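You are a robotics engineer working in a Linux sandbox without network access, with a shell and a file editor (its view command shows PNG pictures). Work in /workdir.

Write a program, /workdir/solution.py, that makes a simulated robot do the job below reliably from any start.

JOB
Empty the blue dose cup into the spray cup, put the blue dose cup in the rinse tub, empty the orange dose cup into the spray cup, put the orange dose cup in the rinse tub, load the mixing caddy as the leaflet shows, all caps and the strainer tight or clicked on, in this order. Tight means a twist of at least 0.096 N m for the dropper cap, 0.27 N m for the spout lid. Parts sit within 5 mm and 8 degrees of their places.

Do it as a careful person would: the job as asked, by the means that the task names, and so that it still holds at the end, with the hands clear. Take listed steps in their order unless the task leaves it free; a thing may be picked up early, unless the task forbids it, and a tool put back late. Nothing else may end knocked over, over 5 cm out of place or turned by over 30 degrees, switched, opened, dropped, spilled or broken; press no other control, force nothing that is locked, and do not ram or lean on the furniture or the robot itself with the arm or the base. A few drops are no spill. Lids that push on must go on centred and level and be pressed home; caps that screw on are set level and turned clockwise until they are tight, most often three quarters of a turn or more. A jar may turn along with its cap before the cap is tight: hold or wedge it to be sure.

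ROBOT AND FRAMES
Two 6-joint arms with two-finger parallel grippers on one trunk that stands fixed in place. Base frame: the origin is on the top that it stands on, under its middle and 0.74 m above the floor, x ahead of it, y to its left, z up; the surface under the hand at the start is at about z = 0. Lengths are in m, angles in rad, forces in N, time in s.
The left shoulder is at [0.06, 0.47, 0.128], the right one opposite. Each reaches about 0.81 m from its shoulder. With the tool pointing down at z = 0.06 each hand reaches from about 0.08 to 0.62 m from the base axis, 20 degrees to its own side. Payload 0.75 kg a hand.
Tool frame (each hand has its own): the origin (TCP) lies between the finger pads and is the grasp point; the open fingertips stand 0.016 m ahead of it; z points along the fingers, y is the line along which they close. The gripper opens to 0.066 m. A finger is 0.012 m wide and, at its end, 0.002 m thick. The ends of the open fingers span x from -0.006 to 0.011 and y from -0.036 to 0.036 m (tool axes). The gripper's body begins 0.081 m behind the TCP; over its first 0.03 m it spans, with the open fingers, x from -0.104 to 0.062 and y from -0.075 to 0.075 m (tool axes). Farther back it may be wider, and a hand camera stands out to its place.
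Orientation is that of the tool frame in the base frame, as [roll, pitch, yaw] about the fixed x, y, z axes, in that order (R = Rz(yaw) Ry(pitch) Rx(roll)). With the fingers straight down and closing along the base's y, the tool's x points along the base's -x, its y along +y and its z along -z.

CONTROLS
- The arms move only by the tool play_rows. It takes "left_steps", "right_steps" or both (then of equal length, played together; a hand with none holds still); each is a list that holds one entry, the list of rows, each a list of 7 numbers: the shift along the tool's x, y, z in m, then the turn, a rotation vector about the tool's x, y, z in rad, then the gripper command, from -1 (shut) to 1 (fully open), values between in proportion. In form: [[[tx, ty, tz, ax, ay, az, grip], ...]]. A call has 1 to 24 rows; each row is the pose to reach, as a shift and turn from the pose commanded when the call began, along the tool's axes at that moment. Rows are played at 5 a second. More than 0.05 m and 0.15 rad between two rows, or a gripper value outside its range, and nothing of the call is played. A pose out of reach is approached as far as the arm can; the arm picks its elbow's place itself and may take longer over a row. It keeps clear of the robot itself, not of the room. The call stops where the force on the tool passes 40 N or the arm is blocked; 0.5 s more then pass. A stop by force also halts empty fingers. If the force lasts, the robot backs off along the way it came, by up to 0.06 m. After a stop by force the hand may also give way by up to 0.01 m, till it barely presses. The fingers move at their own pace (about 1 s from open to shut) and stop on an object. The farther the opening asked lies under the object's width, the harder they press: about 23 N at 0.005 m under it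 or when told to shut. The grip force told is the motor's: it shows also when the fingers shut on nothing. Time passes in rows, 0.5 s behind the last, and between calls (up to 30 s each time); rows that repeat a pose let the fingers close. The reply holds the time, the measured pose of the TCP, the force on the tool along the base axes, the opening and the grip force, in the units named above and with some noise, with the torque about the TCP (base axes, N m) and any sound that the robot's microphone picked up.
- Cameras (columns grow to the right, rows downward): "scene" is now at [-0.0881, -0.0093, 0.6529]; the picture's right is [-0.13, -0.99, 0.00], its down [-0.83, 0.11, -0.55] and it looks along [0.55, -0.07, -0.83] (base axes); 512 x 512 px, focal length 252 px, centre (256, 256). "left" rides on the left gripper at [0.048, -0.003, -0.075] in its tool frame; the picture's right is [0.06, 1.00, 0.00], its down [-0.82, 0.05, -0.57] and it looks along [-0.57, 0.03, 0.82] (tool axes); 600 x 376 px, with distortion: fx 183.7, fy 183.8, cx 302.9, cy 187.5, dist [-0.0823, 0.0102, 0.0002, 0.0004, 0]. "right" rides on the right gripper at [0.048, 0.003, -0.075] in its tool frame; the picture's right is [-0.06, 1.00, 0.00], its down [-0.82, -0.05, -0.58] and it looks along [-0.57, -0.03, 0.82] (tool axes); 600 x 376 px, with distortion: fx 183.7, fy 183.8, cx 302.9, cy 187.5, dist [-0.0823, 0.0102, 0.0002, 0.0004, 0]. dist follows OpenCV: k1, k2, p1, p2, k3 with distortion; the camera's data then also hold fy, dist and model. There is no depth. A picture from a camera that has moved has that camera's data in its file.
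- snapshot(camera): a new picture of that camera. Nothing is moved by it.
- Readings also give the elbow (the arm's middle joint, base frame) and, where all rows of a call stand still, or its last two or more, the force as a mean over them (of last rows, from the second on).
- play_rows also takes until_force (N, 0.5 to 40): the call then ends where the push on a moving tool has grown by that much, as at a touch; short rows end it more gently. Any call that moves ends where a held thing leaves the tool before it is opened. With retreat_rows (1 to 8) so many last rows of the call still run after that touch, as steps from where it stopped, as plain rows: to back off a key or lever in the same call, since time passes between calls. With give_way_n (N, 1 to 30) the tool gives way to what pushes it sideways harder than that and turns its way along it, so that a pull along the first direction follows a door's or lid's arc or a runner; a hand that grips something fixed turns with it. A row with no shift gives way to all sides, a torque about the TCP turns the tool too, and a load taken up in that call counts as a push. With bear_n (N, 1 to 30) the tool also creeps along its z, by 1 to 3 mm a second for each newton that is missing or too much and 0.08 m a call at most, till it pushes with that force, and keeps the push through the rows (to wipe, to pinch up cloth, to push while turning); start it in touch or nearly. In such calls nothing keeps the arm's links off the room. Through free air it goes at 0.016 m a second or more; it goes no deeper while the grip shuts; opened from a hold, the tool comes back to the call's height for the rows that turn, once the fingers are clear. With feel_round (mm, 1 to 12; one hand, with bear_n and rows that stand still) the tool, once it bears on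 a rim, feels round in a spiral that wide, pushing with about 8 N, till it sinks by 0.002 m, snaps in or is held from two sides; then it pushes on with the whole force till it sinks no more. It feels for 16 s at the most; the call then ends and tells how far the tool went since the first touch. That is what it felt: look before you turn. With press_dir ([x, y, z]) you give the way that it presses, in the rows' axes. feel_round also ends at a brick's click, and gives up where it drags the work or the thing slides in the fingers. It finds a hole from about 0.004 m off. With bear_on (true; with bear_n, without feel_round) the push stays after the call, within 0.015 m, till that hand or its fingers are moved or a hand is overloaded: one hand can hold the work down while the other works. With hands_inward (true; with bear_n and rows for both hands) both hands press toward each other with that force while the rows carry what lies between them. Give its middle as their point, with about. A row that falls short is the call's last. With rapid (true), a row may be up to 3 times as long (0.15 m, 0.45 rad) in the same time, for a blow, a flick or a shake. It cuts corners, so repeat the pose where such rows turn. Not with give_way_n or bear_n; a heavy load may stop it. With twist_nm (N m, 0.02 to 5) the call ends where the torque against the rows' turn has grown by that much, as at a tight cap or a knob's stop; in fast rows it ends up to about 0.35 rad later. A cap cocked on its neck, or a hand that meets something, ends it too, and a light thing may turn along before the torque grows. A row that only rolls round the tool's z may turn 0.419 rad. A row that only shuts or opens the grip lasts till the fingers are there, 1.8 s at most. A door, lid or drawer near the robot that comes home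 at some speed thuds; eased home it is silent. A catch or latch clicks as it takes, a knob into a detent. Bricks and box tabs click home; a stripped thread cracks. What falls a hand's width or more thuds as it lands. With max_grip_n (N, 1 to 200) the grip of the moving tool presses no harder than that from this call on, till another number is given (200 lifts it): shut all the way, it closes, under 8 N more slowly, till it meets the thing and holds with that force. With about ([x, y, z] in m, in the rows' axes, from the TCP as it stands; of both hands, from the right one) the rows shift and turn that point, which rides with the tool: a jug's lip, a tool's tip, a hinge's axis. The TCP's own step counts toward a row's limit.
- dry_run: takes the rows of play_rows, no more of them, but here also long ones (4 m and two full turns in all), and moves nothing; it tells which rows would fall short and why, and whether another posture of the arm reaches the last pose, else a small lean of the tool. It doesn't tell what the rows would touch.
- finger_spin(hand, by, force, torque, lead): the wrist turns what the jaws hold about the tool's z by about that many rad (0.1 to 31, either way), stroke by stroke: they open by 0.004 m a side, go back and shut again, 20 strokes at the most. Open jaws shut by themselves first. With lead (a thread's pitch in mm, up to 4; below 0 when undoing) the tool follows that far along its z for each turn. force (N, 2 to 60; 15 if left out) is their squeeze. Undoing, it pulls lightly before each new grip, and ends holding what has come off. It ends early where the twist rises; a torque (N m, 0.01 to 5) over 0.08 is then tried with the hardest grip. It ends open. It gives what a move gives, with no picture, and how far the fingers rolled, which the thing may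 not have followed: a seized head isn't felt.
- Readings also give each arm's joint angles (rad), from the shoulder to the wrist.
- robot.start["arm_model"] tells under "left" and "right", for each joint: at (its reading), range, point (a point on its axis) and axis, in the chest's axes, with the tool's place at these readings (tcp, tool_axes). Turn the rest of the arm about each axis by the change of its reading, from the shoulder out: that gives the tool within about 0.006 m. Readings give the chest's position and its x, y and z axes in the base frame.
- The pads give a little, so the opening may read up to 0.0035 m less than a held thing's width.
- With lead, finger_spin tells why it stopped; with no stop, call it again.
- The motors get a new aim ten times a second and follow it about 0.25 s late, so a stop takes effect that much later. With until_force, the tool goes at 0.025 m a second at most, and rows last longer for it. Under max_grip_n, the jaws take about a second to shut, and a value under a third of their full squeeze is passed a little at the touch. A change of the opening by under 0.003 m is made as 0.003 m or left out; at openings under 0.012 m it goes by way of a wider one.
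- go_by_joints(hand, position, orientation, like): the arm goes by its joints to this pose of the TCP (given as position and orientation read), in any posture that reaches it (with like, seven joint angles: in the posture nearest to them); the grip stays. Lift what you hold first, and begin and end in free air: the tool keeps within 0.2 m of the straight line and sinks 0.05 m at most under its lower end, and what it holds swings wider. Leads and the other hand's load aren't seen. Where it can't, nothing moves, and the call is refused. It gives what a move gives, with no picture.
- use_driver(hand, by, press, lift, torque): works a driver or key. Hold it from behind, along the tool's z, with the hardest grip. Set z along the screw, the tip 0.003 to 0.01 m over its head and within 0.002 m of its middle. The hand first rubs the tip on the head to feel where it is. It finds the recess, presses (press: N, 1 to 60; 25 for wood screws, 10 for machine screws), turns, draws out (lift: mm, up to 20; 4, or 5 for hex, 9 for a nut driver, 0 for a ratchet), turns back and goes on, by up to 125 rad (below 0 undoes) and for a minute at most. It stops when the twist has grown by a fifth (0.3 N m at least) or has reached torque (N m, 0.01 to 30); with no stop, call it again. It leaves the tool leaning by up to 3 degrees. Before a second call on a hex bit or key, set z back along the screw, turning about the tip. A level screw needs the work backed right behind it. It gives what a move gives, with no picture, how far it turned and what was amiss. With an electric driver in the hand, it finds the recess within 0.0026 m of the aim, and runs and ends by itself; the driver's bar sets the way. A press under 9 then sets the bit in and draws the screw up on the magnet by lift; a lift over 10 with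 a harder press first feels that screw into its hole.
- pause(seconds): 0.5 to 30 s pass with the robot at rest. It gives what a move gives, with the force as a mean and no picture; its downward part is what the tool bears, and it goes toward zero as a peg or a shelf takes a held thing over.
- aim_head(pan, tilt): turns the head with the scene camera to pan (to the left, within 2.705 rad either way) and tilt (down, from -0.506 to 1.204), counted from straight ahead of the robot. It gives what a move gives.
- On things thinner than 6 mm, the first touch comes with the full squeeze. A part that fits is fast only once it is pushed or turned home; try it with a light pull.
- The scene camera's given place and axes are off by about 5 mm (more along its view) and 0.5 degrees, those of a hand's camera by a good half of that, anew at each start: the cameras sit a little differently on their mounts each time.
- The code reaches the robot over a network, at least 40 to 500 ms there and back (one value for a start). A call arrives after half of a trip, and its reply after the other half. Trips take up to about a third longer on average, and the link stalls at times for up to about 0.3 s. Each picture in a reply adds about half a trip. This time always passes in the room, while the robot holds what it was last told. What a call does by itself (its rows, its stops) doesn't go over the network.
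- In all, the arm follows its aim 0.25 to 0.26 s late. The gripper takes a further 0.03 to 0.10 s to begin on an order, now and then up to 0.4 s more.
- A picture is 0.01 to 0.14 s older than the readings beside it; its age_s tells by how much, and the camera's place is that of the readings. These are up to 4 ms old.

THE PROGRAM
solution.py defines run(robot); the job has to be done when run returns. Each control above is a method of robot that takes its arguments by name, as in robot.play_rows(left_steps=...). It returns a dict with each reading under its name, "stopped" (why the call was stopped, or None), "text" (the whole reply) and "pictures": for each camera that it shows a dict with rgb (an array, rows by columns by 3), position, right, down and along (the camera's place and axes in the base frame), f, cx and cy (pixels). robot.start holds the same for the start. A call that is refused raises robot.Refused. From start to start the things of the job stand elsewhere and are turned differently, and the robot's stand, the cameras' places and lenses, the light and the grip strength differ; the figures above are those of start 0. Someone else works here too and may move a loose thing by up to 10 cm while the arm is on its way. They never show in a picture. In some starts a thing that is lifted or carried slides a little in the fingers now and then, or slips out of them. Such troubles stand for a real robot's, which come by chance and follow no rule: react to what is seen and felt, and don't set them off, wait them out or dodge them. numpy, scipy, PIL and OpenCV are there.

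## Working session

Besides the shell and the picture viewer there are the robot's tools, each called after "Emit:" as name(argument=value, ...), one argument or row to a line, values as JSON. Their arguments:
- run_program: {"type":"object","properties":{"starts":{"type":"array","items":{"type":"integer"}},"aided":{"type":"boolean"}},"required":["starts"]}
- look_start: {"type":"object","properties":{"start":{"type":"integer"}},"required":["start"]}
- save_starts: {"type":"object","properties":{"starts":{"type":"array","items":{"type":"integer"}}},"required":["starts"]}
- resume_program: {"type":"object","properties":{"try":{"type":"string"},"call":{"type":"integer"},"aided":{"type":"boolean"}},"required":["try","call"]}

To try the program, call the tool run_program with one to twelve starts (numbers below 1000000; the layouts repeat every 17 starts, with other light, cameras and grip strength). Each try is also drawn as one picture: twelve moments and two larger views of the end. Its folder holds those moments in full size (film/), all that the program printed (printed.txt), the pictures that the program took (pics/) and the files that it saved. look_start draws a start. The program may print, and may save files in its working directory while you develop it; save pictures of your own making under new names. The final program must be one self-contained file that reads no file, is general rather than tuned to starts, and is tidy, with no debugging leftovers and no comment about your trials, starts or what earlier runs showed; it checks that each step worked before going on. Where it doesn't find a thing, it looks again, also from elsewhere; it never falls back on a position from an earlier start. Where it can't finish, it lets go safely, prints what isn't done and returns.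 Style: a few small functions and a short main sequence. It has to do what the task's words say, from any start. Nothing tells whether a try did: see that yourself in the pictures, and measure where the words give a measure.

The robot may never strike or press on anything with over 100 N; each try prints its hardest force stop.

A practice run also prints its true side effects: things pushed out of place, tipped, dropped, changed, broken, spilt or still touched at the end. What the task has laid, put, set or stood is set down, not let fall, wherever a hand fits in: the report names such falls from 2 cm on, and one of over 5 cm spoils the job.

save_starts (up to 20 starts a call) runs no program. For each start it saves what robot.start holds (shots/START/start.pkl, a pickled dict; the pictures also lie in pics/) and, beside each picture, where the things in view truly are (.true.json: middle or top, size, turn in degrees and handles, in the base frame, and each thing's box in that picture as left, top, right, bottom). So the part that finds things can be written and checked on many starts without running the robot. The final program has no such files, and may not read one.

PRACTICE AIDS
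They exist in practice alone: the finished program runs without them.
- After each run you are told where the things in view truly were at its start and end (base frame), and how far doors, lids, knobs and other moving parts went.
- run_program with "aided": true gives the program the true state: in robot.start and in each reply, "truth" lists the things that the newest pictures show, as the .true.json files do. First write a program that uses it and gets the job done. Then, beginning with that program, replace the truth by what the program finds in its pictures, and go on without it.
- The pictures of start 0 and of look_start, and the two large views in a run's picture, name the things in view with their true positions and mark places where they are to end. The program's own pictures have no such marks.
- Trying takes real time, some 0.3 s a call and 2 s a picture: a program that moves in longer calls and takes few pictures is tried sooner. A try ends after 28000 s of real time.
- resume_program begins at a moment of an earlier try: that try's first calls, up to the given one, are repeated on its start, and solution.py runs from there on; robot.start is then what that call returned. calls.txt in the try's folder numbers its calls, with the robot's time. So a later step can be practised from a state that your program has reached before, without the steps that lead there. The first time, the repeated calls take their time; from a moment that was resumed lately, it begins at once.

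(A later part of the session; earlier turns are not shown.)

```bash
cd /workdir; cat src/p2b_things.py src/p3_vision.py
```

```text
def dose_cup(colour):
    return Lathe((0, 0, 0, colour), (14, 0, 0.5, colour), (17.6, 44, 0, colour), (0, 44, 0, colour))


def bottle(radius, shoulder, neck_foot, neck_radius, collar_top, height, colour, collar, *labels):
    return Lathe((0, 0, 0, colour), (radius, 0, 2.5, colour), *((radius, z, 0, band) for z, band in labels),
                 (radius, shoulder, 3, colour), (neck_radius, neck_foot, 0, collar), (neck_radius, collar_top, 0, colour),
                 (neck_radius, height, 0.3, colour), (0, height, 0, colour))


def cap(radius, height, colour):
    return Lathe((0, 0, 0, colour), (radius, 0, 0.3, colour), (radius, height, 1, colour), (0, height, 0, colour))


HOLES = {"reducer": (0.038, 0.080, 0.0265, 0.008), "gloss": (0.038, -0.005, 0.022, 0.008),
         "paint": (0.038, -0.080, 0.019, 0.008), "spray cup": (-0.038, 0.0, 0.027, 0.008)}
FLATS = {
    "caddy": Block(*levels(160, 250, 0, 32), SLATE, BLACK, tuple(HOLES.values())),
    "cup board": Block(*levels(250, 180, 0, 8), WOOD, WOOD),
    "bottle board": Block(*levels(250, 160, 0, 8), WOOD, WOOD),
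    "rinse tub": Tub(160, 90, 22, 4, PURPLE),
    "leaflet": Block((0, 0, 190, -210, 210), (266, 130, 134, -210, 210), WHITE, WHITE),
}
PARTS = {
    "reducer": bottle(25.6, 122.3, 128.5, 11.6, 137.7, 148, WHITE, ORANGE, (40, GREY), (100, WHITE)),
    "gloss": bottle(21.1, 92.4, 98.5, 10.6, 107.8, 118, SKY, BLUE, (31.5, GREY), (70, SKY)),
    "paint": bottle(18.1, 70.5, 77.5, 9.6, 86.5, 97, WHITE, BLACK),
    "spray cup": ClearCup(26, 82, 44),
    "blue dose cup": dose_cup(BLUE),
    "orange dose cup": dose_cup(ORANGE),
    "spout lid": Lathe((0, 0, 0, GREY), (29.9, 0, 0.5, GREY), (29.9, 13.8, 1, GREY), (20, 13.8, 0, GREY), (16, 20, 0, GREY),
                       (10, 20, 0, GREY), (10, 34, 0.3, GREY), (6.5, 34, 0, BLACK), (0, 34, 0, BLACK)),
    "orange cap": cap(14.65, 19, ORANGE),
    "blue cap": cap(13.65, 19, BLUE),
    "black cap": cap(12.65, 19, BLACK),
    "dust cap": cap(13.7, 28.3, RED),
    "strainer": Lathe((0, 0, 0, YELLOW), (6.1, 0, 0.5, YELLOW), (6.1, 13.3, 0, YELLOW), (8.5, 13.3, 0, YELLOW),
                      (8.5, 22.3, 0.3, YELLOW), (0, 22.3, 0, YELLOW)),
}
DOSE_CUPS = ("blue dose cup", "orange dose cup")
OPEN_CUPS = (*DOSE_CUPS, "spray cup")
FINGERS = [(sign, Block((z0, x0, x1, *sorted((sign * y0, sign * y1))), (z1, x2, x3, *sorted((sign * y2, sign * y3))), spacing=spacing))
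           for sign in (1, -1) for z0, x0, x1, y0, y1, z1, x2, x3, y2, y3, spacing in
           ((-45, -23, 25, 6, 27, 16, -3, 10.5, 0, 3, (30, 30, 7)), (-78, -24, 24, 6, 28, -45, -23, 25, 6, 27, 25))]
HAND_BLOCKS = [Block((z0, x0, x1, -half, half), (z1, x2, x3, -half, half)) for z0, x0, x1, z1, x2, x3, half in
               ((-97, -28, 28, -77, -28, 28, 75), (-133, -80, -25, -113, -111, -25, 22), (-113, -111, -70, -94, -104, -96, 22),
                (-93, 28, 63, -72, 28, 63, 12), (-130, -37, 20, -97, -37, 20, 20), (-215, -32, 36, -130, -36, 38, 36))]
FOREARM_BLOCK = Block((-30, -28, 28, -36, 36), (325, -28, 28, -36, 36), spacing=35)
UPPER_ARM_BLOCK = Block((0, -25, 25, -45, 45), (320, -25, 80, -45, 45), spacing=30)
PEDESTAL = Lathe((0, 0, 0, BLACK), (110, 0, 0, BLACK), (110, 16, 0, BLACK), (72, 16, 0, BLACK), (72, 160, 0, BLACK), (0, 160, 0, BLACK))
POLE_FOOT, POLE = cap(52, 30, SLATE), Block((0, -34, 34, -30, 30), (560, -125, -80, -24, 24))
FIXTURES = [(PEDESTAL, shift(*place[:2])) for place in SHOULDERS.values()] + [(POLE_FOOT, shift()), (POLE, shift())]
TABLE_LOW, TABLE_HIGH = np.array([-0.04, -0.70]), np.array([0.72, 0.54])
FLOOR_HEIGHTS = {"caddy": 0.032, "cup board": 0.008, "bottle board": 0.008, "rinse tub": 0.004}
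STANDING_OR_LYING = ((False, [0]), (True, np.arange(0, 360, 15) * DEG))
WAYS_TO_REST = {**{name: ((False, np.arange(-24, 25, 4) * DEG),) for name in FLATS},
                "rinse tub": ((False, np.arange(-90, 90, 6) * DEG),), "spout lid": STANDING_OR_LYING[:1]}


# ---------------------------------------------------------------- pictures

TABLE_RGB = np.array([119, 148, 127], np.float32)
# Ranges of hue, saturation and brightness, in the light that gives the table TABLE_RGB.
PALETTE = (
    (TABLE, (-170, -120), (0.045, 0.14), (-0.9, 0.4)),
    (GROUND, (-170, -120), (0.05, 0.14), (-0.8, 0.4)),
    (GROUND, (-65, -25), (0.06, 0.16), (-0.6, 0.4)),
    (WOOD, (-65, -25), (0.045, 0.14), (-1.3, 0.35)),
    (BLACK, (-360, 360), (-1, 0.045), (-9, -0.35)),
    (BLACK, (-360, 360), (-1, 0.11), (-9, -0.95)),
    (GREY, (-360, 360), (-1, 0.042), (-9, 0.2)),
    (GREY, (-360, 360), (-1, 0.11), (-9, -0.95)),
    (SLATE, (-360, 360), (-1, 0.035), (-0.55, 0.0)),
    (WHITE, (-360, 360), (-1, 0.045), (-0.12, 9)),
    (ORANGE, (-62, -20), (0.165, 1), (-9, 9)),
    (BLUE, (98, 142), (0.115, 1), (-9, 0.5)),
    (BLUE, (95, 155), (0.06, 1), (-9, -0.5)),
    (SKY, (100, 170), (0.025, 0.22), (-0.45, 9)),
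    (YELLOW, (-108, -66), (0.12, 1), (-0.9, 9)),
    (RED, (-14, 14), (0.16, 1), (-9, 9)),
    (PURPLE, (42, 88), (0.07, 1), (-9, 0.4)),
)


@lru_cache
def colour_table():
    """How surely each shade is each colour, from 0 to 1."""
    red, green, blue = grid(*[np.arange(80) * 4.0 + 2] * 3).T
    total = red + green + blue + 30
    features = (np.arctan2(blue - green, red - green) / DEG, np.hypot(blue - green, red - green) / total,
                np.log(total / (TABLE_RGB.sum() + 30)))
    table = np.zeros((len(total), OTHER + 1), np.float32)
    for colour, *ranges in PALETTE:
        inside = [np.clip(0.5 + np.minimum(value - low, high - value) / blur, 0, 1)
                  for value, (low, high), blur in zip(features, ranges, (12, 0.025, 0.2))]
        table[:, colour] = np.maximum(table[:, colour], np.prod(inside, 0))
    return table


def shade_of(rgb):
    cell = np.clip(rgb / 4, 0, 79).astype(np.int32)
    return (cell[..., 0] * 80 + cell[..., 1]) * 80 + cell[..., 2]


class View:
    """A picture with the camera that took it and the robot's parts as they stood."""

    def __init__(self, camera, picture, robot_bodies):
        self.camera, self.rgb, self.robot_bodies = camera, picture["rgb"], robot_bodies
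        axes = Rotation.from_matrix(np.stack([picture["right"], picture["down"], picture["along"]], -1))
        self.setting = camera.setting(pose_of(picture["position"], axes.as_matrix()))
        self.focal = np.array([picture["f"], picture.get("fy", picture["f"])])
        self.centre = np.array([picture["cx"], picture["cy"]]) - 0.5
        self.lens = picture.get("dist", np.zeros(5))
        pixels = self.rgb[::2, ::2].reshape(-1, 3).astype(np.float32)
        table = pixels[(pixels[:, 1] > 1.15 * pixels[:, 0]) & (pixels[:, 1] > 1.08 * pixels[:, 2]) & (pixels[:, 1] > 50)]
        if len(table) > 1500:
            camera.gain = TABLE_RGB / np.median(table, 0)
        self.gain, self.shades = camera.gain, shade_of(self.rgb * camera.gain)
        self.refresh()

    def refresh(self):
        self.pose = self.camera.camera_at(self.setting)
        self.eye = self.pose[:3, 3]

    def twists(self):
        return self.camera.belief.twists(self.camera.slot, lambda errors: self.camera.camera_at(self.setting, errors))

    def project(self, points):
        """Pixels of points, and whether they lie in the picture."""
        x, y, depth = (self.pose[:3, :3].T @ (points - self.eye).reshape(-1, 3).T).reshape(3, *points.shape[:-1])
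        x, y = x / np.maximum(depth, 1e-3), y / np.maximum(depth, 1e-3)
        (k1, k2, p1, p2), square = self.lens[:4], x * x + y * y
        scale = 1 + square * (k1 + k2 * square) + 2 * (p2 * x + p1 * y)
        column = (x * scale + square * p2) * self.focal[0] + self.centre[0]
        row = (y * scale + square * p1) * self.focal[1] + self.centre[1]
        inside = (column > 3) & (row > 3) & (column < self.rgb.shape[1] - 4) & (row < self.rgb.shape[0] - 4) & (square < 5)
        return np.stack([column, row], -1).clip(-100, 1000), inside

    def shades_at(self, points):
        pixels, inside = self.project(points)
        cells = (pixels * inside[..., None] + 0.5).astype(int)
        return self.shades[cells[..., 1], cells[..., 0]], inside

    def strips(self, pixels, normals, offsets):
        """The colours along a line across each outline point."""
        lines = pixels[:, None] + offsets[:, None] * normals[:, None]
        image, sideways = self.rgb.astype(np.float32), normals[:, None, ::-1] * (1, -1)
        return sum(cv2.remap(image, (lines + k * sideways).astype(np.float32), None, cv2.INTER_CUBIC, borderMode=cv2.BORDER_REPLICATE)
                   for k in (-1, 0, 1)) * (self.gain / 3)


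def hidden(eye, points, bodies, margin):
    """Whether the lines of sight to points pass through one of the bodies, or nearer to it than the margin."""
    length, rays = norm(points - eye), unit(points - eye)
    blocked = np.zeros(len(points), bool)
    for shape, pose in bodies:
        middle = pose[:3, :3] @ shape.opaque.middle + pose[:3, 3] - eye
        nearest = rays @ middle
        half = np.sqrt(np.maximum((shape.opaque.reach + margin) ** 2 - middle @ middle + nearest ** 2, 0))
        start, end = np.maximum(nearest - half, 0), np.minimum(nearest + half, length - 2 * MM)
        near = np.nonzero((start < end) & ~blocked)[0]
        if not len(near):
            continue
        way = np.linspace(start[near], end[near], 24, axis=-1)
        distance = shape.opaque.distance(carry(inverse(pose), eye + way[..., None] * rays[near, None]))
        blocked[near] = (distance < np.minimum(0.1 * (length[near, None] - way) - 0.8 * MM, margin)).any(-1)
    return blocked


def find_edges(view, outline, pixels, normals, reach):
    """For each outline point: how far out along its normal the fitting edge lies, and how sure that is."""
    offsets = np.arange(-np.ceil(reach.max()) - 4, np.ceil(reach.max()) + 4.1, 0.5)
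    strips = view.strips(pixels, normals, offsets)
    strength = 2 * norm(gaussian_filter1d(strips, 1.2, axis=1, order=1))
    inner = gaussian_filter1d(colour_table()[shade_of(strips), outline["inner"][:, None]], 1.0, axis=1)
    before, behind = np.roll(inner, 4, 1), np.roll(inner, -4, 1)
    clear, crease = (outline["inner"] == CLEAR)[:, None], (outline["inner"] == outline["outer"])[:, None]
    fine = np.clip((5 - reach[:, None]) / 2.5, 0, 1)
    colours = np.where(crease, 0, np.maximum(before - behind, 0)) + fine * np.where(clear, 0.5, 0.08 + 0.3 * before)
    peak = (strength >= np.roll(strength, 1, 1)) & (strength >= np.roll(strength, -1, 1)) & (np.abs(offsets) <= reach[:, None])
    sureness = peak * np.clip((strength - 2) / 6, 0, 1) * colours
    best = (sureness * np.sqrt(np.minimum(strength, 25)) * np.exp(-(offsets / reach[:, None]) ** 2)).argmax(1).clip(1, len(offsets) - 2)
    rows = np.arange(len(best))
    left, middle, right = (strength[rows, best + k] for k in (-1, 0, 1))
    between = np.clip((left - right) / np.minimum(left - 2 * middle + right, -1e-6), -1, 1)
    return offsets[best] + 0.25 * between, np.minimum(sureness[rows, best], 1)


@lru_cache(None)
def sketch(shape, direction):
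    """Pairs of points just inside and outside a shape's outline, and its colour there, from a rough direction."""
    eye = shape.middle + 0.4 * unit(np.array(direction) + 0.01)
    outline = shape.outline(eye)
    outline = outline[(outline["inner"] != outline["outer"]) & (outline["inner"] != CLEAR)]
    outline = outline[~hidden(eye, outline["point"], [(shape, np.eye(4))], -0.5 * MM)]
    outline = outline[np.linspace(0, len(outline) - 1, min(len(outline), int(24 + 400 * shape.reach))).astype(int)]
    sight = unit(outline["point"] - eye)
    across = unit(np.cross(outline["tangent"], sight))
    across *= np.sign((across * outline["outward"]).sum(-1, keepdims=True)) * np.clip(shape.reach / 5, 3 * MM, 4.5 * MM)
    return np.stack([outline["point"] - across, outline["point"] + across], 1), outline["inner"]


def resemblance(view, shape, poses):
    """How well a picture shows a shape at each of many poses, 1 at best; the more poses, the fewer points."""
    stride = 1 + min(len(poses) // 700, 3)
    poses = shape.facing(poses, view.eye)
    eyes = carry(inverse(poses), view.eye[None])[:, 0]
    directions = np.round(4 * unit(eyes - shape.middle)).astype(int)
    groups, scores = directions @ (100, 10, 1), np.zeros(len(poses))
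    for group in np.unique(groups):
        members = groups == group
        direction = directions[members.argmax()]
        pairs, colours = (values[::stride] for values in sketch(shape, tuple(direction)))
        shades, inside = view.shades_at(carry(poses[members], pairs.swapaxes(0, 1)[:, None]))
        inner, outer = colour_table()[shades, colours]
        ground_inside, ground_outside = colour_table()[shades, np.where(colours == WOOD, TABLE, GROUND)]
        votes = inner * (1 - 0.85 * outer) + 0.45 * (1 - inner) * ((1 - ground_inside) * ground_outside - ground_inside)
        scores[members] = (inside.all(0) * votes).sum(-1) / np.maximum(inside.all(0).sum(-1), 0.6 * len(colours))
    return scores
```

```bash
cd /workdir; cat src/p4_world.py
```

```text
# ---------------------------------------------------------------- what is believed about robot and things

class Belief:
    """Mean and covariance of all unknown errors."""

    def __init__(self):
        self.mean, self.covariance = np.zeros(0), np.zeros((0, 0))

    def add(self, spreads):
        slot = np.arange(len(spreads)) + len(self.mean)
        self.mean, self.covariance = np.pad(self.mean, (0, len(slot))), np.pad(self.covariance, (0, len(slot)))
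        self.loosen(slot, np.diag(np.square(spreads)))
        return slot

    def fade(self, slot, share):
        self.mean[slot] *= share
        self.covariance[slot] *= share
        self.covariance[:, slot] *= share

    def loosen(self, slot, covariance):
        self.covariance[np.ix_(slot, slot)] += covariance

    def saved(self):
        return self.mean.copy(), self.covariance.copy()

    def restore(self, saved):
        self.mean, self.covariance = saved[0].copy(), saved[1].copy()

    def twists(self, slot, pose_for):
        """How a pose that depends on a slot's errors moves with each error, in the base frame."""
        poses = pose_for(self.mean[slot] + 1e-6 * np.eye(len(slot) + 1, len(slot)))
        twists = np.zeros((6, len(self.mean)))
        twists[:, slot] = adjoint(poses[-1]) @ gap(poses[-1], poses[:-1]).T / 1e-6
        return twists


def spread(across, height, tilt, yaw):
    return np.array([across, across, height, tilt, tilt, yaw])


FOUND_SHARE, WELL_FOUND_SHARE = 0.4, 0.8
SLIDE_SPREAD = np.array([3 * MM, MM, 5 * MM, 1.5 * DEG, 8 * DEG, 1.5 * DEG])


class Head:
    """The scene camera."""

    def __init__(self, belief):
        self.belief, self.name, self.gain = belief, "scene", np.ones(3, np.float32)
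        self.slot = belief.add(spread(5 * MM, 8 * MM, 0.5 * DEG, 0.5 * DEG))

    def setting(self, told_pose):
        return told_pose

    def camera_at(self, told_pose, errors=None):
        return told_pose @ nudge(self.belief.mean[self.slot] if errors is None else errors)

    def forget_posture(self):
        """The head stays as it is."""


class ArmModel:
    """Where an arm truly is at given joint readings."""

    BASE, OFFSETS, SAG, REST, MOUNT = (slice(i, i + 6) for i in range(0, 30, 6))
    REST_SPREAD = spread(0.5 * MM, 0.5 * MM, 0.002, 0.002)

    def __init__(self, belief, name):
        self.belief, self.name, self.gain = belief, name, np.ones(3, np.float32)
        self.slot = belief.add(np.r_[spread(5 * MM, 4 * MM, 0.005, 0.005), [0.03] * 6, [0.008] * 6,
                                     self.REST_SPREAD, spread(3 * MM, 3 * MM, 0.006, 0.006)])
        self.told_shoulder, self.mount = shift(*SHOULDERS[name]), camera_mount(name)
        self.q, self.seen_at, self.width = np.zeros(6), np.zeros(6), OPENING

    def setting(self, told_camera):
        return joints_for(inverse(self.told_shoulder) @ told_camera @ inverse(self.mount))

    def links_at(self, q, errors=None):
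        errors = self.belief.mean[self.slot] if errors is None else errors
        shoulder = self.told_shoulder @ nudge(errors[..., self.BASE])
        q = q + errors[..., self.OFFSETS] + errors[..., self.SAG] * gravity_loads(q)
        elbow, _, tool = link_poses(q)
        return shoulder @ turn(Z, q[..., 0]) @ turn(Y, q[..., 1]), shoulder @ elbow, shoulder @ tool @ nudge(errors[..., self.REST])

    def tool_at(self, q, errors=None):
        return self.links_at(q, errors)[2]

    def camera_at(self, q, errors=None):
        errors = self.belief.mean[self.slot] if errors is None else errors
        return self.tool_at(q, errors) @ self.mount @ nudge(errors[..., self.MOUNT])

    def joints_to(self, tool):
        """The readings at which the tool truly has a pose."""
        errors = self.belief.mean[self.slot]
        q = joints_for(inverse(self.told_shoulder @ nudge(errors[self.BASE])) @ tool @ inverse(nudge(errors[self.REST])))
        q = q - errors[self.OFFSETS]
        return q - errors[self.SAG] * gravity_loads(q)

    @property
    def tool(self):
        return self.tool_at(self.q)

    def bodies(self, q=None, width=None):
        """Shapes and poses of fingers, hand and links."""
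        upper_arm, forearm, tool = self.links_at(self.q if q is None else q)
        half = (self.width if width is None else width) / 2
        return ([(shape, tool @ shift(y=sign * half)) for sign, shape in FINGERS] + [(shape, tool) for shape in HAND_BLOCKS]
                + [(FOREARM_BLOCK, forearm), (UPPER_ARM_BLOCK, upper_arm)])

    def forget_posture(self):
        """What the model left unexplained in one posture holds less in another."""
        share = np.exp(-0.03 - norm(self.q - self.seen_at) / 0.7)
        self.belief.fade(self.slot[self.REST], share)
        self.belief.loosen(self.slot[self.REST], np.diag((1 - share ** 2) * self.REST_SPREAD ** 2))
        self.seen_at = self.q


class Thing:
    """A shape with its pose: in the base frame, or in the tool frame of the arm that holds it."""

    def __init__(self, belief, name, shape):
        self.belief, self.name, self.shape = belief, name, shape
        self.slot = belief.add(np.r_[np.zeros(6), 4 * MM])
        self.anchor, self.holder, self.known, self.seated = np.eye(4), None, False, False

    @property
    def local_pose(self):
        return self.anchor @ nudge(self.belief.mean[self.slot[:6]])

    @property
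    def pose(self):
        return self.holder.tool @ self.local_pose if self.holder else self.local_pose

    @property
    def middle(self):
        return carry(self.pose, self.shape.middle[None])[0]

    def put(self, pose, spreads, holder=None):
        self.anchor, self.holder, self.known = inverse(holder.tool) @ pose if holder else pose, holder, True
        self.belief.fade(self.slot[:6], 0)
        self.loosen(spreads)

    def loosen(self, spreads):
        """Adds doubt along and about the base's axes, at the thing's middle; if held, the tool's axes, at the TCP."""
        steps = adjoint(inverse(self.local_pose) @ (np.eye(4) if self.holder else shift(*self.middle))) * spreads
        steps[5] *= self.name in FLATS
        self.belief.loosen(self.slot[:6], steps @ steps.T)

    def twists(self):
        """How its pose, and the level of a liquid in it, move with each error."""
        twists = np.zeros((7, len(self.belief.mean)))
        if self.holder:
            twists[:6] = self.belief.twists(self.holder.slot, lambda errors: self.holder.tool_at(self.holder.q, errors))
        twists[:6, self.slot[:6]], twists[6, self.slot[6]] = adjoint(self.pose), 1
        return twists

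    def placed(self, outline):
        """Outline points in the base frame, with a liquid's surface level."""
        pose, points = self.pose, outline["point"].copy()
        rise = self.belief.mean[self.slot[6]] - points[:, :2] @ pose[2, :2] / max(pose[2, 2], 0.5)
        points[:, 2] += outline["liquid"] * rise
        return carry(pose, points)


class World:
    """All things, and the ways to correct and find them in pictures."""

    def __init__(self, belief, arms):
        self.belief, self.arms, self.head = belief, arms, Head(belief)
        self.unseen_height = 0.17
        self.things = {name: Thing(belief, name, shape) for name, shape in {**FLATS, **PARTS}.items()}

    def __getitem__(self, name):
        return self.things[name]

    def known(self, names=None):
        return [thing for name, thing in self.things.items() if thing.known and (names is None or name in names)]

    def bodies(self, without=()):
        return FIXTURES + [(thing.shape, thing.pose) for thing in self.known() if thing not in without]

    def view(self, camera, picture):
        bodies = [body for arm in self.arms for body in arm.bodies()[:len(FINGERS) if arm is camera else None]]
        return View(camera, picture, bodies)

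    def visible_outline(self, view, thing):
        pose = thing.pose
        outline = thing.shape.outline(carry(inverse(pose), view.eye[None])[0])
        pixels, inside = view.project(carry(pose, outline["point"]))
        spacing = np.clip(view.focal[0] * thing.shape.reach / norm(thing.middle - view.eye) / 15, 0.7, 3)
        outline = outline[inside][np.unique((pixels[inside] / spacing).round() @ (1, 2000), return_index=True)[1]]
        outline = outline[~hidden(view.eye, carry(pose, outline["point"]), [(thing.shape, pose)], -0.5 * MM)]
        return outline[~hidden(view.eye, thing.placed(outline), view.robot_bodies + self.bodies([thing]), 1.5 * MM)]

    def measure(self, view, thing, outline, camera_twists, zoom, blur):
        """Finds the edges near a thing's outline, and how they would move with its pose against the camera."""
        points, rotation = thing.placed(outline), thing.pose[:3, :3]
        pixels = view.project(points)[0]
        slopes = np.stack([view.project(points + 1e-5 * axis)[0] - pixels for axis in np.eye(3)], -1) / 1e-5
        tangents, outward = ((slopes @ (outline[field] @ rotation.T)[..., None])[..., 0] for field in ("tangent", "outward"))
        normals = unit(tangents)[:, ::-1] * (1, -1)
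        normals *= np.where((normals * outward).sum(-1, keepdims=True) < 0, -1, 1)
        pulls = (normals[:, None] @ slopes)[:, 0]
        rows = np.c_[pulls, np.cross(points, pulls), outline["liquid"] * (pulls @ rotation[:, 2])]
        twists = thing.twists() - np.pad(camera_twists, ((0, 1), (0, 0)))
        frame = np.pad(adjoint(shift(*thing.middle)), (0, 1))
        floor = frame @ np.diag(np.r_[spread(blur, blur, *[0.1 * MM / thing.shape.reach + 2 * blur] * 2), 0] ** 2) @ frame.T
        doubt = np.sqrt(np.abs(((rows @ (twists @ self.belief.covariance @ twists.T + floor)) * rows).sum(-1)))
        reach = np.maximum(np.minimum(1.5 + 2.5 * doubt, 28) * zoom, 2)
        return Sighting(rows, twists, floor, reach, *find_edges(view, outline, pixels, normals, reach))

    def rough_fit(self, view, things, slot):
        """The errors in a slot, drawn from the belief, that make things resemble a picture best."""
        random, covariance = np.random.default_rng(0), self.belief.covariance[np.ix_(slot, slot)]
        twists = {thing: (thing.twists()[:6] - view.twists())[:, slot] for thing in things}
        leaders = np.zeros((30, len(slot)))
        for scatter in (1, 0.4, 0.2, 0.1):
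            draws = leaders + scatter * random.multivariate_normal(0 * leaders[0], covariance, (22, len(leaders)), check_valid="ignore")
            draws = draws.reshape(-1, len(slot))
            ratings = sum(resemblance(view, thing.shape, nudge(draws @ twist.T) @ thing.pose) for thing, twist in twists.items())
            leaders = draws[np.argsort(-ratings)[np.arange(30) // 3]]
        return self.belief.mean[slot] + leaders[0]

    def correct(self, view, things, keep_robot=False, vague_slot=None):
        """Fits the belief to the outlines of things in a picture; gives for each the share that was found."""
        belief, prior, zoom, settled = self.belief, self.belief.mean.copy(), 1.0, 0
        view.refresh()
        if vague_slot is not None:
            belief.mean[vague_slot], zoom = self.rough_fit(view, things, vague_slot), 0.4
            view.refresh()
        camera_twists, blur = (0 * view.twists(), 1.2 * MM) if keep_robot else (view.twists(), 0.15 * MM)
        for round_number in range(12):
            if round_number % 2 == 0:
                outlines = {thing: self.visible_outline(view, thing) for thing in things}
            sightings = {thing: self.measure(view, thing, outline, camera_twists, zoom, blur)
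                         for thing, outline in outlines.items() if len(outline) >= 10}
            if not sightings:
                belief.mean = prior
                return {}
            start = belief.mean.copy()
            for sharpness in (0.4, 1, 1):
                parts = [sighting.evidence(belief.mean - start, start - prior, sharpness) for sighting in sightings.values()]
                information, pull = (sum(part) for part in zip(*parts))
                covariance = np.linalg.solve(np.eye(len(prior)) + belief.covariance @ information, belief.covariance)
                belief.mean = prior + covariance @ pull
            view.refresh()
            zoom *= 0.62
            settled += all(sighting.reach.max() <= 2 for sighting in sightings.values())
            if settled == 2:
                break
        belief.covariance = (covariance + covariance.T) / 2
        return {thing: sighting.found_share() for thing, sighting in sightings.items() if len(sighting.offsets) >= 16}

    def follow_up(self, thing, view):
        """Tries whether a thing that a picture does not bear out well has shifted a little; gives the share found."""
        belief, before = self.belief, self.belief.saved()
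        share = self.correct(view, [thing]).get(thing, 0)
        kept, needed = belief.saved() if share >= FOUND_SHARE else before, max(share + 0.12, 0.55)
        for vague_slot in None, thing.slot[:6]:
            belief.restore(before)
            thing.loosen(SLIDE_SPREAD if thing.holder else self.resting_spread(thing, thing.pose, 4 * MM))
            better = self.correct(view, [thing], vague_slot=vague_slot).get(thing, 0)
            if better > needed:
                share, kept, needed = better, belief.saved(), better + 0.03
        belief.restore(kept)
        view.refresh()
        return share

    def jostle(self, thing):
        """A thing that was touched may have shifted and tilted; if it is in the caddy, so may the caddy with all its load."""
        caddy, steps = self["caddy"], np.zeros((len(self.belief.mean), 6))
        for other in self.known():
            if not other.holder and (self.floor_under(np.array([other.middle, thing.middle])) == caddy.shape.height).all():
                steps[other.slot[:6]] = adjoint(inverse(other.pose) @ caddy.pose) * spread(MM, 0, 0, 0.3 * DEG)
        self.belief.loosen(np.arange(len(steps)), steps @ steps.T)
        thing.loosen(spread(MM, 0.7 * MM, 0.7 * DEG, 0))

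    def floor_under(self, points, without=()):
        """Height of what a thing would stand on at these places."""
        floor = np.zeros(points.shape[:-1])
        for flat in self.known(FLOOR_HEIGHTS):
            if flat not in without:
                local = carry(inverse(flat.pose), points)[..., :2]
                floor = np.maximum(floor, FLOOR_HEIGHTS[flat.name] * (np.abs(local) < flat.shape.corners[0, 2, :2]).all(-1))
        return floor

    def resting(self, thing, spots, lying):
        """Poses of a thing that stands or lies with its middle over spots, given as x, y and heading."""
        poses = shift(spots[:, 0], spots[:, 1]) @ turn(Z, spots[:, 2])
        if thing.name in FLATS:
            return poses
        poses = poses @ turn(Y, lying * np.pi / 2) @ shift(*-thing.shape.middle)
        poses[:, 2, 3] += self.floor_under(spots) + np.where(lying, thing.shape.radius, thing.shape.height / 2)
        return poses

    def rate(self, thing, poses, views):
        """How well the pictures that should show it agree with a thing at each pose."""
        shape, others = thing.shape, self.bodies([thing])
        middles = carry(poses, shape.opaque.middle[None] if thing.name in PARTS else UP[None] * shape.height)[:, 0]
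        total, weights = np.zeros(len(poses)), np.zeros(len(poses))
        for view in views:
            seen = np.nonzero(view.project(middles)[1])[0]
            if thing.name in PARTS:
                seen = seen[~hidden(view.eye, middles[seen], view.robot_bodies + others, 0)]
            if len(seen):
                weight = np.clip(view.focal[0] * shape.reach / norm(middles[seen] - view.eye) / 12, 0, 1)
                total[seen] += weight * resemblance(view, shape, poses[seen])
                weights[seen] += weight
        return total / (weights + 0.05 * len(views))

    def likely_spots(self, thing, views, low, high, lying):
        """Places between two corners where the pictures show one of the thing's colours and nothing else stands."""
        shape = thing.shape.opaque
        step = np.clip(shape.reach / 5, 3 * MM, 7 * MM)
        spots = grid(np.arange(low[0], high[0], step), np.arange(low[1], high[1], step), [0])
        middles = carry(self.resting(thing, spots, lying), shape.middle[None])[:, 0]
        hits, looks = np.zeros(len(spots)), np.zeros(len(spots))
        for view in views:
            shades, inside = view.shades_at(middles)
            hits, looks = hits + colour_table()[shades, np.unique(shape.colours)[:, None]].max(0) * inside, looks + inside
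        chosen = hits > 0.25 * looks
        if thing.name in PARTS:
            chosen[chosen] = clearance(middles[chosen], self.bodies([thing])) > 0.6 * min(shape.radius, shape.height / 2)
        return spots[chosen]

    def search(self, thing, views, low=TABLE_LOW, high=TABLE_HIGH):
        """The resting pose between two corners that fits the pictures best, and its rating."""
        random, best = np.random.default_rng(0), (None, 0.0)
        for lying, headings in WAYS_TO_REST.get(thing.name, STANDING_OR_LYING):
            spots = self.likely_spots(thing, views, low, high, lying)
            spots = (spots[:, None] + np.outer(headings, UP)).reshape(-1, 3)
            if not len(spots):
                continue
            spots = spots[random.permutation(len(spots))[:20000]]
            for scatter in (1, 0.6, 0.3, 0):
                poses = self.resting(thing, spots, lying)
                ratings = self.rate(thing, poses, views)
                leaders = spots[np.argsort(-ratings)[:int(3 + 27 * scatter)]]
                jitter = scatter * random.normal(size=(20, len(leaders), 3)) * (3 * MM, 3 * MM, 3 * MM / thing.shape.reach)
                spots = np.concatenate([leaders, (leaders + jitter).reshape(-1, 3)])
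            if ratings.max() - 0.04 * lying > best[1]:
                best = poses[ratings.argmax()], ratings.max() - 0.04 * lying
        return best

    def locate(self, things, views, least=0.3, low=TABLE_LOW, high=TABLE_HIGH):
        """Finds things anew; the clearest takes its place first, and those who wanted the same place search again."""
        for thing in things:
            thing.known = False
        finds = {thing: self.search(thing, views, low, high) for thing in things}
        while finds:
            thing = max(finds, key=lambda candidate: finds[candidate][1])
            pose, rating = finds.pop(thing)
            if rating < least:
                return
            thing.put(pose, self.resting_spread(thing, pose, (3 if len(views) > 2 else 6) * MM))
            for view in sorted(views, key=lambda view: norm(view.eye - thing.middle))[:8][::-1]:
                self.correct(view, [thing], keep_robot=True)
            for rival, (pose, _) in finds.items():
                if pose is not None and clearance(carry(pose, rival.shape.skin), [(thing.shape, thing.pose)]).min() < -2 * MM:
                    finds[rival] = self.search(rival, views, low, high)

    def resting_spread(self, thing, pose, across):
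        """The doubt about a resting pose: little in height and tilt, unless it lies or may lean on a board's edge."""
        if thing.name in FLATS:
            return spread(across, 0.05 * MM, 0.0005, across / thing.shape.reach)
        floors = self.floor_under(pose[:3, 3] + (thing.shape.radius + 4 * MM) * circle(16))
        if tilt_of(pose) < 45 * DEG and np.ptp(floors) == 0:
            return spread(across, 0.2 * MM, 0.2 * DEG, 0)
        return spread(across, 3 * MM, min(6 * MM / thing.shape.reach, 12 * DEG), across / thing.shape.reach)


@dataclass
class Sighting:
    """The edges found near one thing's outline in one picture."""
    rows: np.ndarray
    twists: np.ndarray
    floor: np.ndarray
    reach: np.ndarray
    offsets: np.ndarray
    sureness: np.ndarray

    def evidence(self, since_search, before_search, sharpness):
        """Information matrix and vector; edges far from the present fit count little."""
        scale = self.reach / 4
        misfit = sharpness * (self.offsets - self.rows @ (self.twists @ since_search)) / scale
        weighted = self.rows.T * self.sureness / (1 + misfit ** 2) / scale ** 2
        information = weighted @ self.rows
        soften = np.linalg.inv(np.eye(7) + information @ self.floor)
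        pull = weighted @ self.offsets + information @ self.twists @ before_search
        return self.twists.T @ soften @ information @ self.twists, self.twists.T @ soften @ pull

    def found_share(self):
        return np.mean((np.abs(self.offsets) < 1) & (self.sureness > 0.08))


def clearance(points, bodies):
    """Distance from points to the nearest of the bodies, up to 4 cm."""
    flat = points.reshape(-1, 3)
    distance = np.full(len(flat), 0.04)
    for shape, pose in bodies:
        near = np.nonzero(norm(flat - (pose[:3, :3] @ shape.middle + pose[:3, 3])) < shape.reach + 0.04)[0]
        distance[near] = np.minimum(distance[near], shape.distance(carry(inverse(pose), flat[near])))
    return distance.reshape(points.shape[:-1])
```

```bash
cd /workdir; cat src/p5_motion.py src/p6_looking.py
```

```text
# ---------------------------------------------------------------- moving an arm

STIFFNESS = np.array([43, 265, 227, 10, 37, 10])
HOME = np.array([0, -0.45, 1.65, 0, 1.9, 0])


def subdivided(waypoints, pace):
    """The joint waypoints after the first, with more between them so that the tool steps no farther than the pace."""
    steps = []
    for start, end in zip(waypoints[:-1], waypoints[1:]):
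        tools = link_poses(np.linspace(start, end, 9))[2]
        ways = gap(tools[:-1], tools[1:])
        count = 8 * max(norm(ways[:, :3]).max(), norm(ways[:, 3:]).max() / 3, np.abs(end - start).max() / 50) / pace
        steps.append(np.linspace(start, end, int(count) + 2)[1:])
    return np.concatenate(steps)


def straight(start, end, spacing=0.01):
    """Poses on the straight way from one pose to another, the first left out."""
    way = gap(start, end)
    count = int(max(norm(way[:3]), norm(way[3:]) / 8) / spacing) + 1
    return start @ nudge(np.linspace(0, 1, count + 1)[1:, None] * way)


class Arm(ArmModel):
    """Drives an arm so that it comes to rest where it should, in spite of its joints' friction."""

    def __init__(self, robot, belief, name):
        super().__init__(belief, name)
        self.robot, self.opening, self.learned = robot, OPENING, np.zeros((2, 6))
        self.read(robot.start)
        self.partner = self.command = self.stopped = self.grip = None

    def read(self, reply):
        rotation = Rotation.from_euler("xyz", reply[self.name + "_orientation"]).as_matrix()
        self.q = joints_for(inverse(self.told_shoulder) @ pose_of(reply[self.name + "_position"], rotation))
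        self.width, self.reply = reply[self.name + "_width"], reply

    def told_tool(self, q):
        return self.told_shoulder @ link_poses(q)[2]

    def take_command(self):
        """Makes the robot's commanded pose known again by commanding the pose that the arm has."""
        self.command = np.clip(self.q, JOINTS_LOW - 0.03, JOINTS_HIGH + 0.03)
        tool = self.told_tool(self.command)
        self.read(self.robot.go_by_joints(hand=self.name, position=tool[:3, 3].tolist(), like=self.reply[self.name + "_joint angles"],
                                          orientation=Rotation.from_matrix(tool[:3, :3]).as_euler("xyz").tolist()))

    def send(self, commands, **options):
        """Plays joint commands as rows; false if the robot stopped on the way."""
        commands = subdivided([self.command, *commands], 0.044)
        for first in range(0, len(commands), 24):
            batch = commands[first:first + 24]
            rows = np.c_[gap(self.told_tool(self.command), self.told_tool(batch)), np.full(len(batch), 2 * self.opening / OPENING - 1)]
            self.read(self.robot.play_rows(**{self.name + "_steps": [rows.tolist()]}, **options))
            self.partner.read(self.reply)
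            self.command = batch[-1]
            if self.reply["stopped"] or "out of reach" in self.reply["text"]:
                self.stopped = self.reply["stopped"] or "out of reach"
                self.take_command()
                return False
        return True

    def lead(self, q, way):
        """How far a command has to lie beyond each joint to move it down (-1), to hold it (0) or to move it up (1)."""
        shoulder = max(0.015 * np.sin(q[1] + q[2]) + 0.018 * np.sin(q[1] + UPPER_BEND), 0.004)
        sag = np.array([0, -shoulder, -0.008, 0, 0, 0]) + self.learned[0]
        friction = np.array([0.003, 0.9 * shoulder, 0.008, 0.002, 0.003, 0.003]) + self.learned[1]
        return sag + way * friction

    def jacobian(self):
        """Shift and turn of the TCP, in the base's axes, for each joint."""
        tools = self.told_tool(self.q + 1e-6 * np.eye(7, 6))
        return np.kron(np.eye(2), tools[-1, :3, :3]) @ gap(tools[-1], tools[:-1]).T / 1e-6

    def follow(self, waypoints, pace=0.035, free=True, push=None, **options):
        """Goes through joint waypoints. In free air it learns the friction; in touch it can keep pushing with a force."""
        bias = 0 if push is None else self.jacobian()[:3].T @ push / STIFFNESS
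        least = np.array([0.5, 0.7, 0.7, 1, 1, 2]) * (0.001 if push is None else 0.004)
        way, previous, commands = np.zeros(6), self.q, []
        for q in subdivided([self.q, *waypoints], pace):
            moves = np.abs(q - previous) > least
            way, previous = np.where(moves, np.sign(q - previous), way), np.where(moves, q, previous)
            commands.append(q + self.lead(q, way) + bias)
        arrived = self.send(commands + commands[-1:] * 2 + [q + self.lead(q, 0) + bias], **options)
        if arrived and free and push is None:
            self.learned = np.clip(self.learned + np.array([0.3 * way ** 2, 0.12 * way]) * (q - self.q), [[-0.04], [-0.003]], [[0.04], [0.004]])
        return arrived

    def go(self, waypoints, pace, **options):
        if not self.follow(waypoints, pace, **options):
            raise Trouble(f"the {self.name} arm was stopped: {self.stopped}")

    def glide(self, tool, pace=0.02, **options):
        """Moves the tool on a straight line."""
        path = self.joints_to(straight(self.tool, tool, min(pace, 0.01)))
        if (limit_room(path) < -0.05).any():
            raise Trouble(f"the {self.name} arm cannot reach there")
        self.go(path, pace, **options)

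    def settle(self, tool, tolerance, point=(0, 0, 0), pace=0.02):
        """Goes straight to a pose and corrects until a point of the tool is near enough to where it should be; height counts half."""
        for _ in range(6):
            self.glide(tool, pace)
            miss = carry(self.tool, np.array([point])) - carry(tool, np.array([point]))
            if norm(miss[0] * (1, 1, 0.5)) < tolerance and norm(gap(tool, self.tool)[3:]) < 15 * tolerance:
                break

    def set_fingers(self, opening, force=200):
        self.opening = np.clip(opening, 0, OPENING)
        self.send([self.command] * 4, max_grip_n=force)


def limit_room(q):
    """How far joints stay inside their limits."""
    return np.minimum(q - JOINTS_LOW, JOINTS_HIGH - q).min(-1)


def room(world, arm, q, width=None, load=None, without=()):
    """For each set of joint readings, the gap between the arm, with a load (thing, pose in the tool), and all else."""
    bodies = arm.bodies(q, width)[:-1]
    points = [carry(pose, shape.skin) for shape, pose in bodies]
    padding = [np.full(len(shape.skin), 0 if i < len(FINGERS) else 5 * MM) for i, (shape, _) in enumerate(bodies)]
    without = [*without, *(thing for thing in world.known() if thing.holder is arm)]
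    if load:
        points.append(carry(arm.tool_at(q) @ load[1], load[0].shape.skin))
        padding.append(np.zeros(len(load[0].shape.skin)))
        without.append(load[0])
    points = np.concatenate(points, -2)
    gaps = np.minimum(clearance(points, world.bodies(without) + arm.partner.bodies()), points[..., 2] - world.unseen_height)
    return (np.minimum(gaps, TABLE_HIGH[0] - points[..., 0]) - np.concatenate(padding)).min(-1)


def effort(start, end):
    return norm((end - start) * (1, 1, 0.8, 0.4, 0.4, 0.2))


def levelled(arm, path, load_pose):
    """A joint path with the tool turned as little as is needed to keep its load upright."""
    tools = arm.tool_at(path)
    loads = tools @ load_pose
    righting = Rotation.from_rotvec(unit(np.cross(loads[:, :3, 2], UP)) * tilt_of(loads)[:, None])
    return arm.joints_to(pose_of(tools[:, :3, 3], righting.as_matrix() @ tools[:, :3, :3]))


def detours(arm, goal):
    """Ways round, the short ones first: up from the start, in toward the arm's easy reach, and out and down to the goal."""
    random, ends, routes = np.random.default_rng(0), arm.tool_at(np.array([arm.q, goal])), []
    shoulder = arm.told_shoulder[:3, 3]
    easy = shoulder + 0.36 * unit((ends[:, :3, 3].mean(0) - shoulder) * (1, 1, 0)) + 0.08 * UP
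    for _ in range(300):
        lifted = shift(z=random.uniform(0, 0.16, 2)) @ ends
        drawn_in = shift(*(random.random() * (random.normal(easy, 0.05) - lifted[:, :3, 3])).T) @ lifted
        stops = arm.joints_to(np.array([lifted[0], *drawn_in, lifted[1]]))
        routes.append([q for q in stops if random.random() < 0.65 and limit_room(q) > -0.05] or [HOME])
    yield from sorted(routes, key=lambda route: effort(np.array([arm.q, *route]), np.array([*route, goal])).sum())


def plan_path(world, arm, goal, load=None):
    """A joint path to a goal that keeps clear of everything, and keeps a cup upright."""
    if limit_room(goal) < -0.05:
        return None
    margin = np.clip(room(world, arm, np.array([arm.q, goal]), load=load) - 2 * MM, -0.01, 0.02)
    for route in chain([[]], detours(arm, goal)):
        path = subdivided([arm.q, *route, goal], 0.02)
        if load and load[0].name in OPEN_CUPS:
            path = levelled(arm, path, load[1])
            if limit_room(path).min() < -0.05 or np.abs(np.diff([arm.q, *path], axis=0)).max() > 0.5:
                continue
        places = arm.tool_at(path)[:, :3, 3]
        from_ends = norm(places[:, None] - [arm.tool[:3, 3], places[-1]])
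        needed = np.minimum((margin + 0.2 * np.maximum(from_ends - 0.01, 0)).min(-1), 0.02)
        if all((room(world, arm, path[first::4], load=load) >= needed[first::4]).all() for first in range(min(4, len(path)))):
            return path if load and load[0].name in OPEN_CUPS else [*route, goal]
    return None


def travel(world, arm, *goals):
    """Moves an arm by its joints, round all that stands in the way, to the first of some goals that it can get to."""
    load = next(((thing, thing.local_pose) for thing in world.known() if thing.holder is arm), None)
    for goal in goals:
        path = plan_path(world, arm, goal, load)
        if path is not None:
            return arm.go(path, 0.022 if load else 0.035)
    raise Trouble(f"no clear way for the {arm.name} arm")


def viewpoints(world, arm, target, distance, earlier=()):
    """Joint readings from which the hand's camera sees a point, from farther off if need be, and if possible unlike earlier ones."""
    tilt, heading, roll, farther = grid(np.array([5, 20, 35, 50, 62, 75]) * DEG, np.arange(0, 360, 30) * DEG,
                                        np.arange(0, 360, 45) * DEG, [1, 1.4, 2]).T
    q = arm.joints_to(shift(*target) @ turn(Z, heading) @ turn(Y, np.pi - tilt) @ turn(Z, roll) @ shift(-0.02, 0, -distance * farther))
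    costs = effort(arm.q, q) + 8 * farther + np.where((limit_room(q) > 0.05) & (np.abs(q[:, 3::2]) < (1.7, 2.3)).all(-1), 0, np.inf)
    if len(earlier):
        costs -= 2 * norm(q[:, None] - np.array(earlier)).min(-1).clip(0, 1.5)
    bodies = [(shape, pose) for shape, pose in world.bodies() + arm.partner.bodies()
              if shape.distance(carry(inverse(pose), target[None])) > 0.012]
    for candidate in q[np.argsort(costs)[:np.isfinite(costs).sum()]]:
        if not hidden(arm.camera_at(candidate)[:3, 3], target[None], bodies, 0.01)[0] and room(world, arm, candidate) > 0.02:
            yield candidate


# ---------------------------------------------------------------- looking

class Cell:
    """The robot with what it believes."""

    def __init__(self, robot):
        belief = Belief()
        self.robot, self.arms = robot, [Arm(robot, belief, name) for name in SHOULDERS]
        self.world, self.views = World(belief, self.arms), []
        for arm, partner in (self.arms, self.arms[::-1]):
            arm.partner = partner
            arm.take_command()

    def picture(self, camera):
        view = self.world.view(camera, self.robot.snapshot(camera=camera.name)["pictures"][camera.name])
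        if camera in self.arms:
            camera.q = view.setting
        self.views = self.views[-39:] + [view]
        return view

    def look(self, camera, *focus, vague=False):
        """Takes a picture and corrects the belief with it; gives for each thing the share of its outline that was found."""
        world = self.world
        camera.forget_posture()
        view, before = self.picture(camera), world.belief.saved()
        shares = world.correct(view, world.known(), vague_slot=camera.slot if vague else None)
        strays = [thing for thing, share in shares.items()
                  if share < (WELL_FOUND_SHARE if thing in focus else FOUND_SHARE) and thing.name != "leaflet"]
        if strays and not vague:
            world.belief.restore(before)
            shares = world.correct(view, [thing for thing in world.known() if thing not in strays])
            shares.update({thing: world.follow_up(thing, view) for thing in strays})
        return shares

    def aim(self, arm, target, distance, earlier=()):
        """Points a hand's camera at a place."""
        travel(self.world, arm, *islice(viewpoints(self.world, arm, np.asarray(target), distance, earlier), 0, 24, 3))

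    def rest(self, arm):
        travel(self.world, arm, HOME)


def find_furniture(cell):
    """Finds caddy, boards and tub in the scene picture: the cups' board is left of the caddy, the bottles' right of it."""
    world, view = cell.world, cell.picture(cell.world.head)
    for name in FLOOR_HEIGHTS:
        low, high = TABLE_LOW.copy(), TABLE_HIGH.copy()
        if name.endswith("board"):
            (low if name == "cup board" else high)[Y] = world["caddy"].middle[Y]
        pose, rating = world.search(world[name], [view], low, high)
        if rating > 0.35:
            world[name].put(pose, world.resting_spread(world[name], pose, 8 * MM))
    world.correct(view, world.known())
    for flat in world.known():
        flat.loosen(world.resting_spread(flat, flat.pose, 4 * MM))
    return view


def survey(cell):
    """Looks over the whole table with both hands, which also shows the errors of arms and cameras, and finds all things."""
    world = cell.world
    for arm in cell.arms:
        arm.follow([HOME])
    overview = find_furniture(cell)
    for arm, side in zip(cell.arms, (1, -1)):
        postures = []
        for x, y, distance in ((0.33, 0.06, 0.28), (0.48, 0.25, 0.27), (0.33, 0.38, 0.25), (0.15, 0.2, 0.25),
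                               (0.2, 0.02, 0.25), (0.42, 0.05, 0.26), (0.33, 0.05, 0.3), (0.35, 0.25, 0.33)):
            cell.aim(arm, (x, y * side, 0), distance, postures)
            cell.look(arm, vague=len(postures) < 3)
            postures.append(arm.q)
        cell.rest(arm)
    world.correct(overview, world.known())
    for view in cell.views:
        view.refresh()
    world.locate([world["leaflet"]], cell.views, low=world["caddy"].middle[:2] + (0.08, -0.4))
    world.locate([world[name] for name in PARTS], cell.views)
    world.unseen_height = 0


def inspect(cell, thing):
    """Looks at a loose thing closely from two sides and decides anew how it rests."""
    world, postures = cell.world, []
    arm = cell.arms[int(thing.middle[Y] < 0)]
    for _ in range(2):
        cell.aim(arm, thing.middle, 0.07 + 1.2 * thing.shape.reach, postures)
        cell.look(arm)
        postures.append(arm.q)
    world.locate([thing], cell.views[-2:], low=thing.middle[:2] - 0.025, high=thing.middle[:2] + 0.025)
    return arm
```

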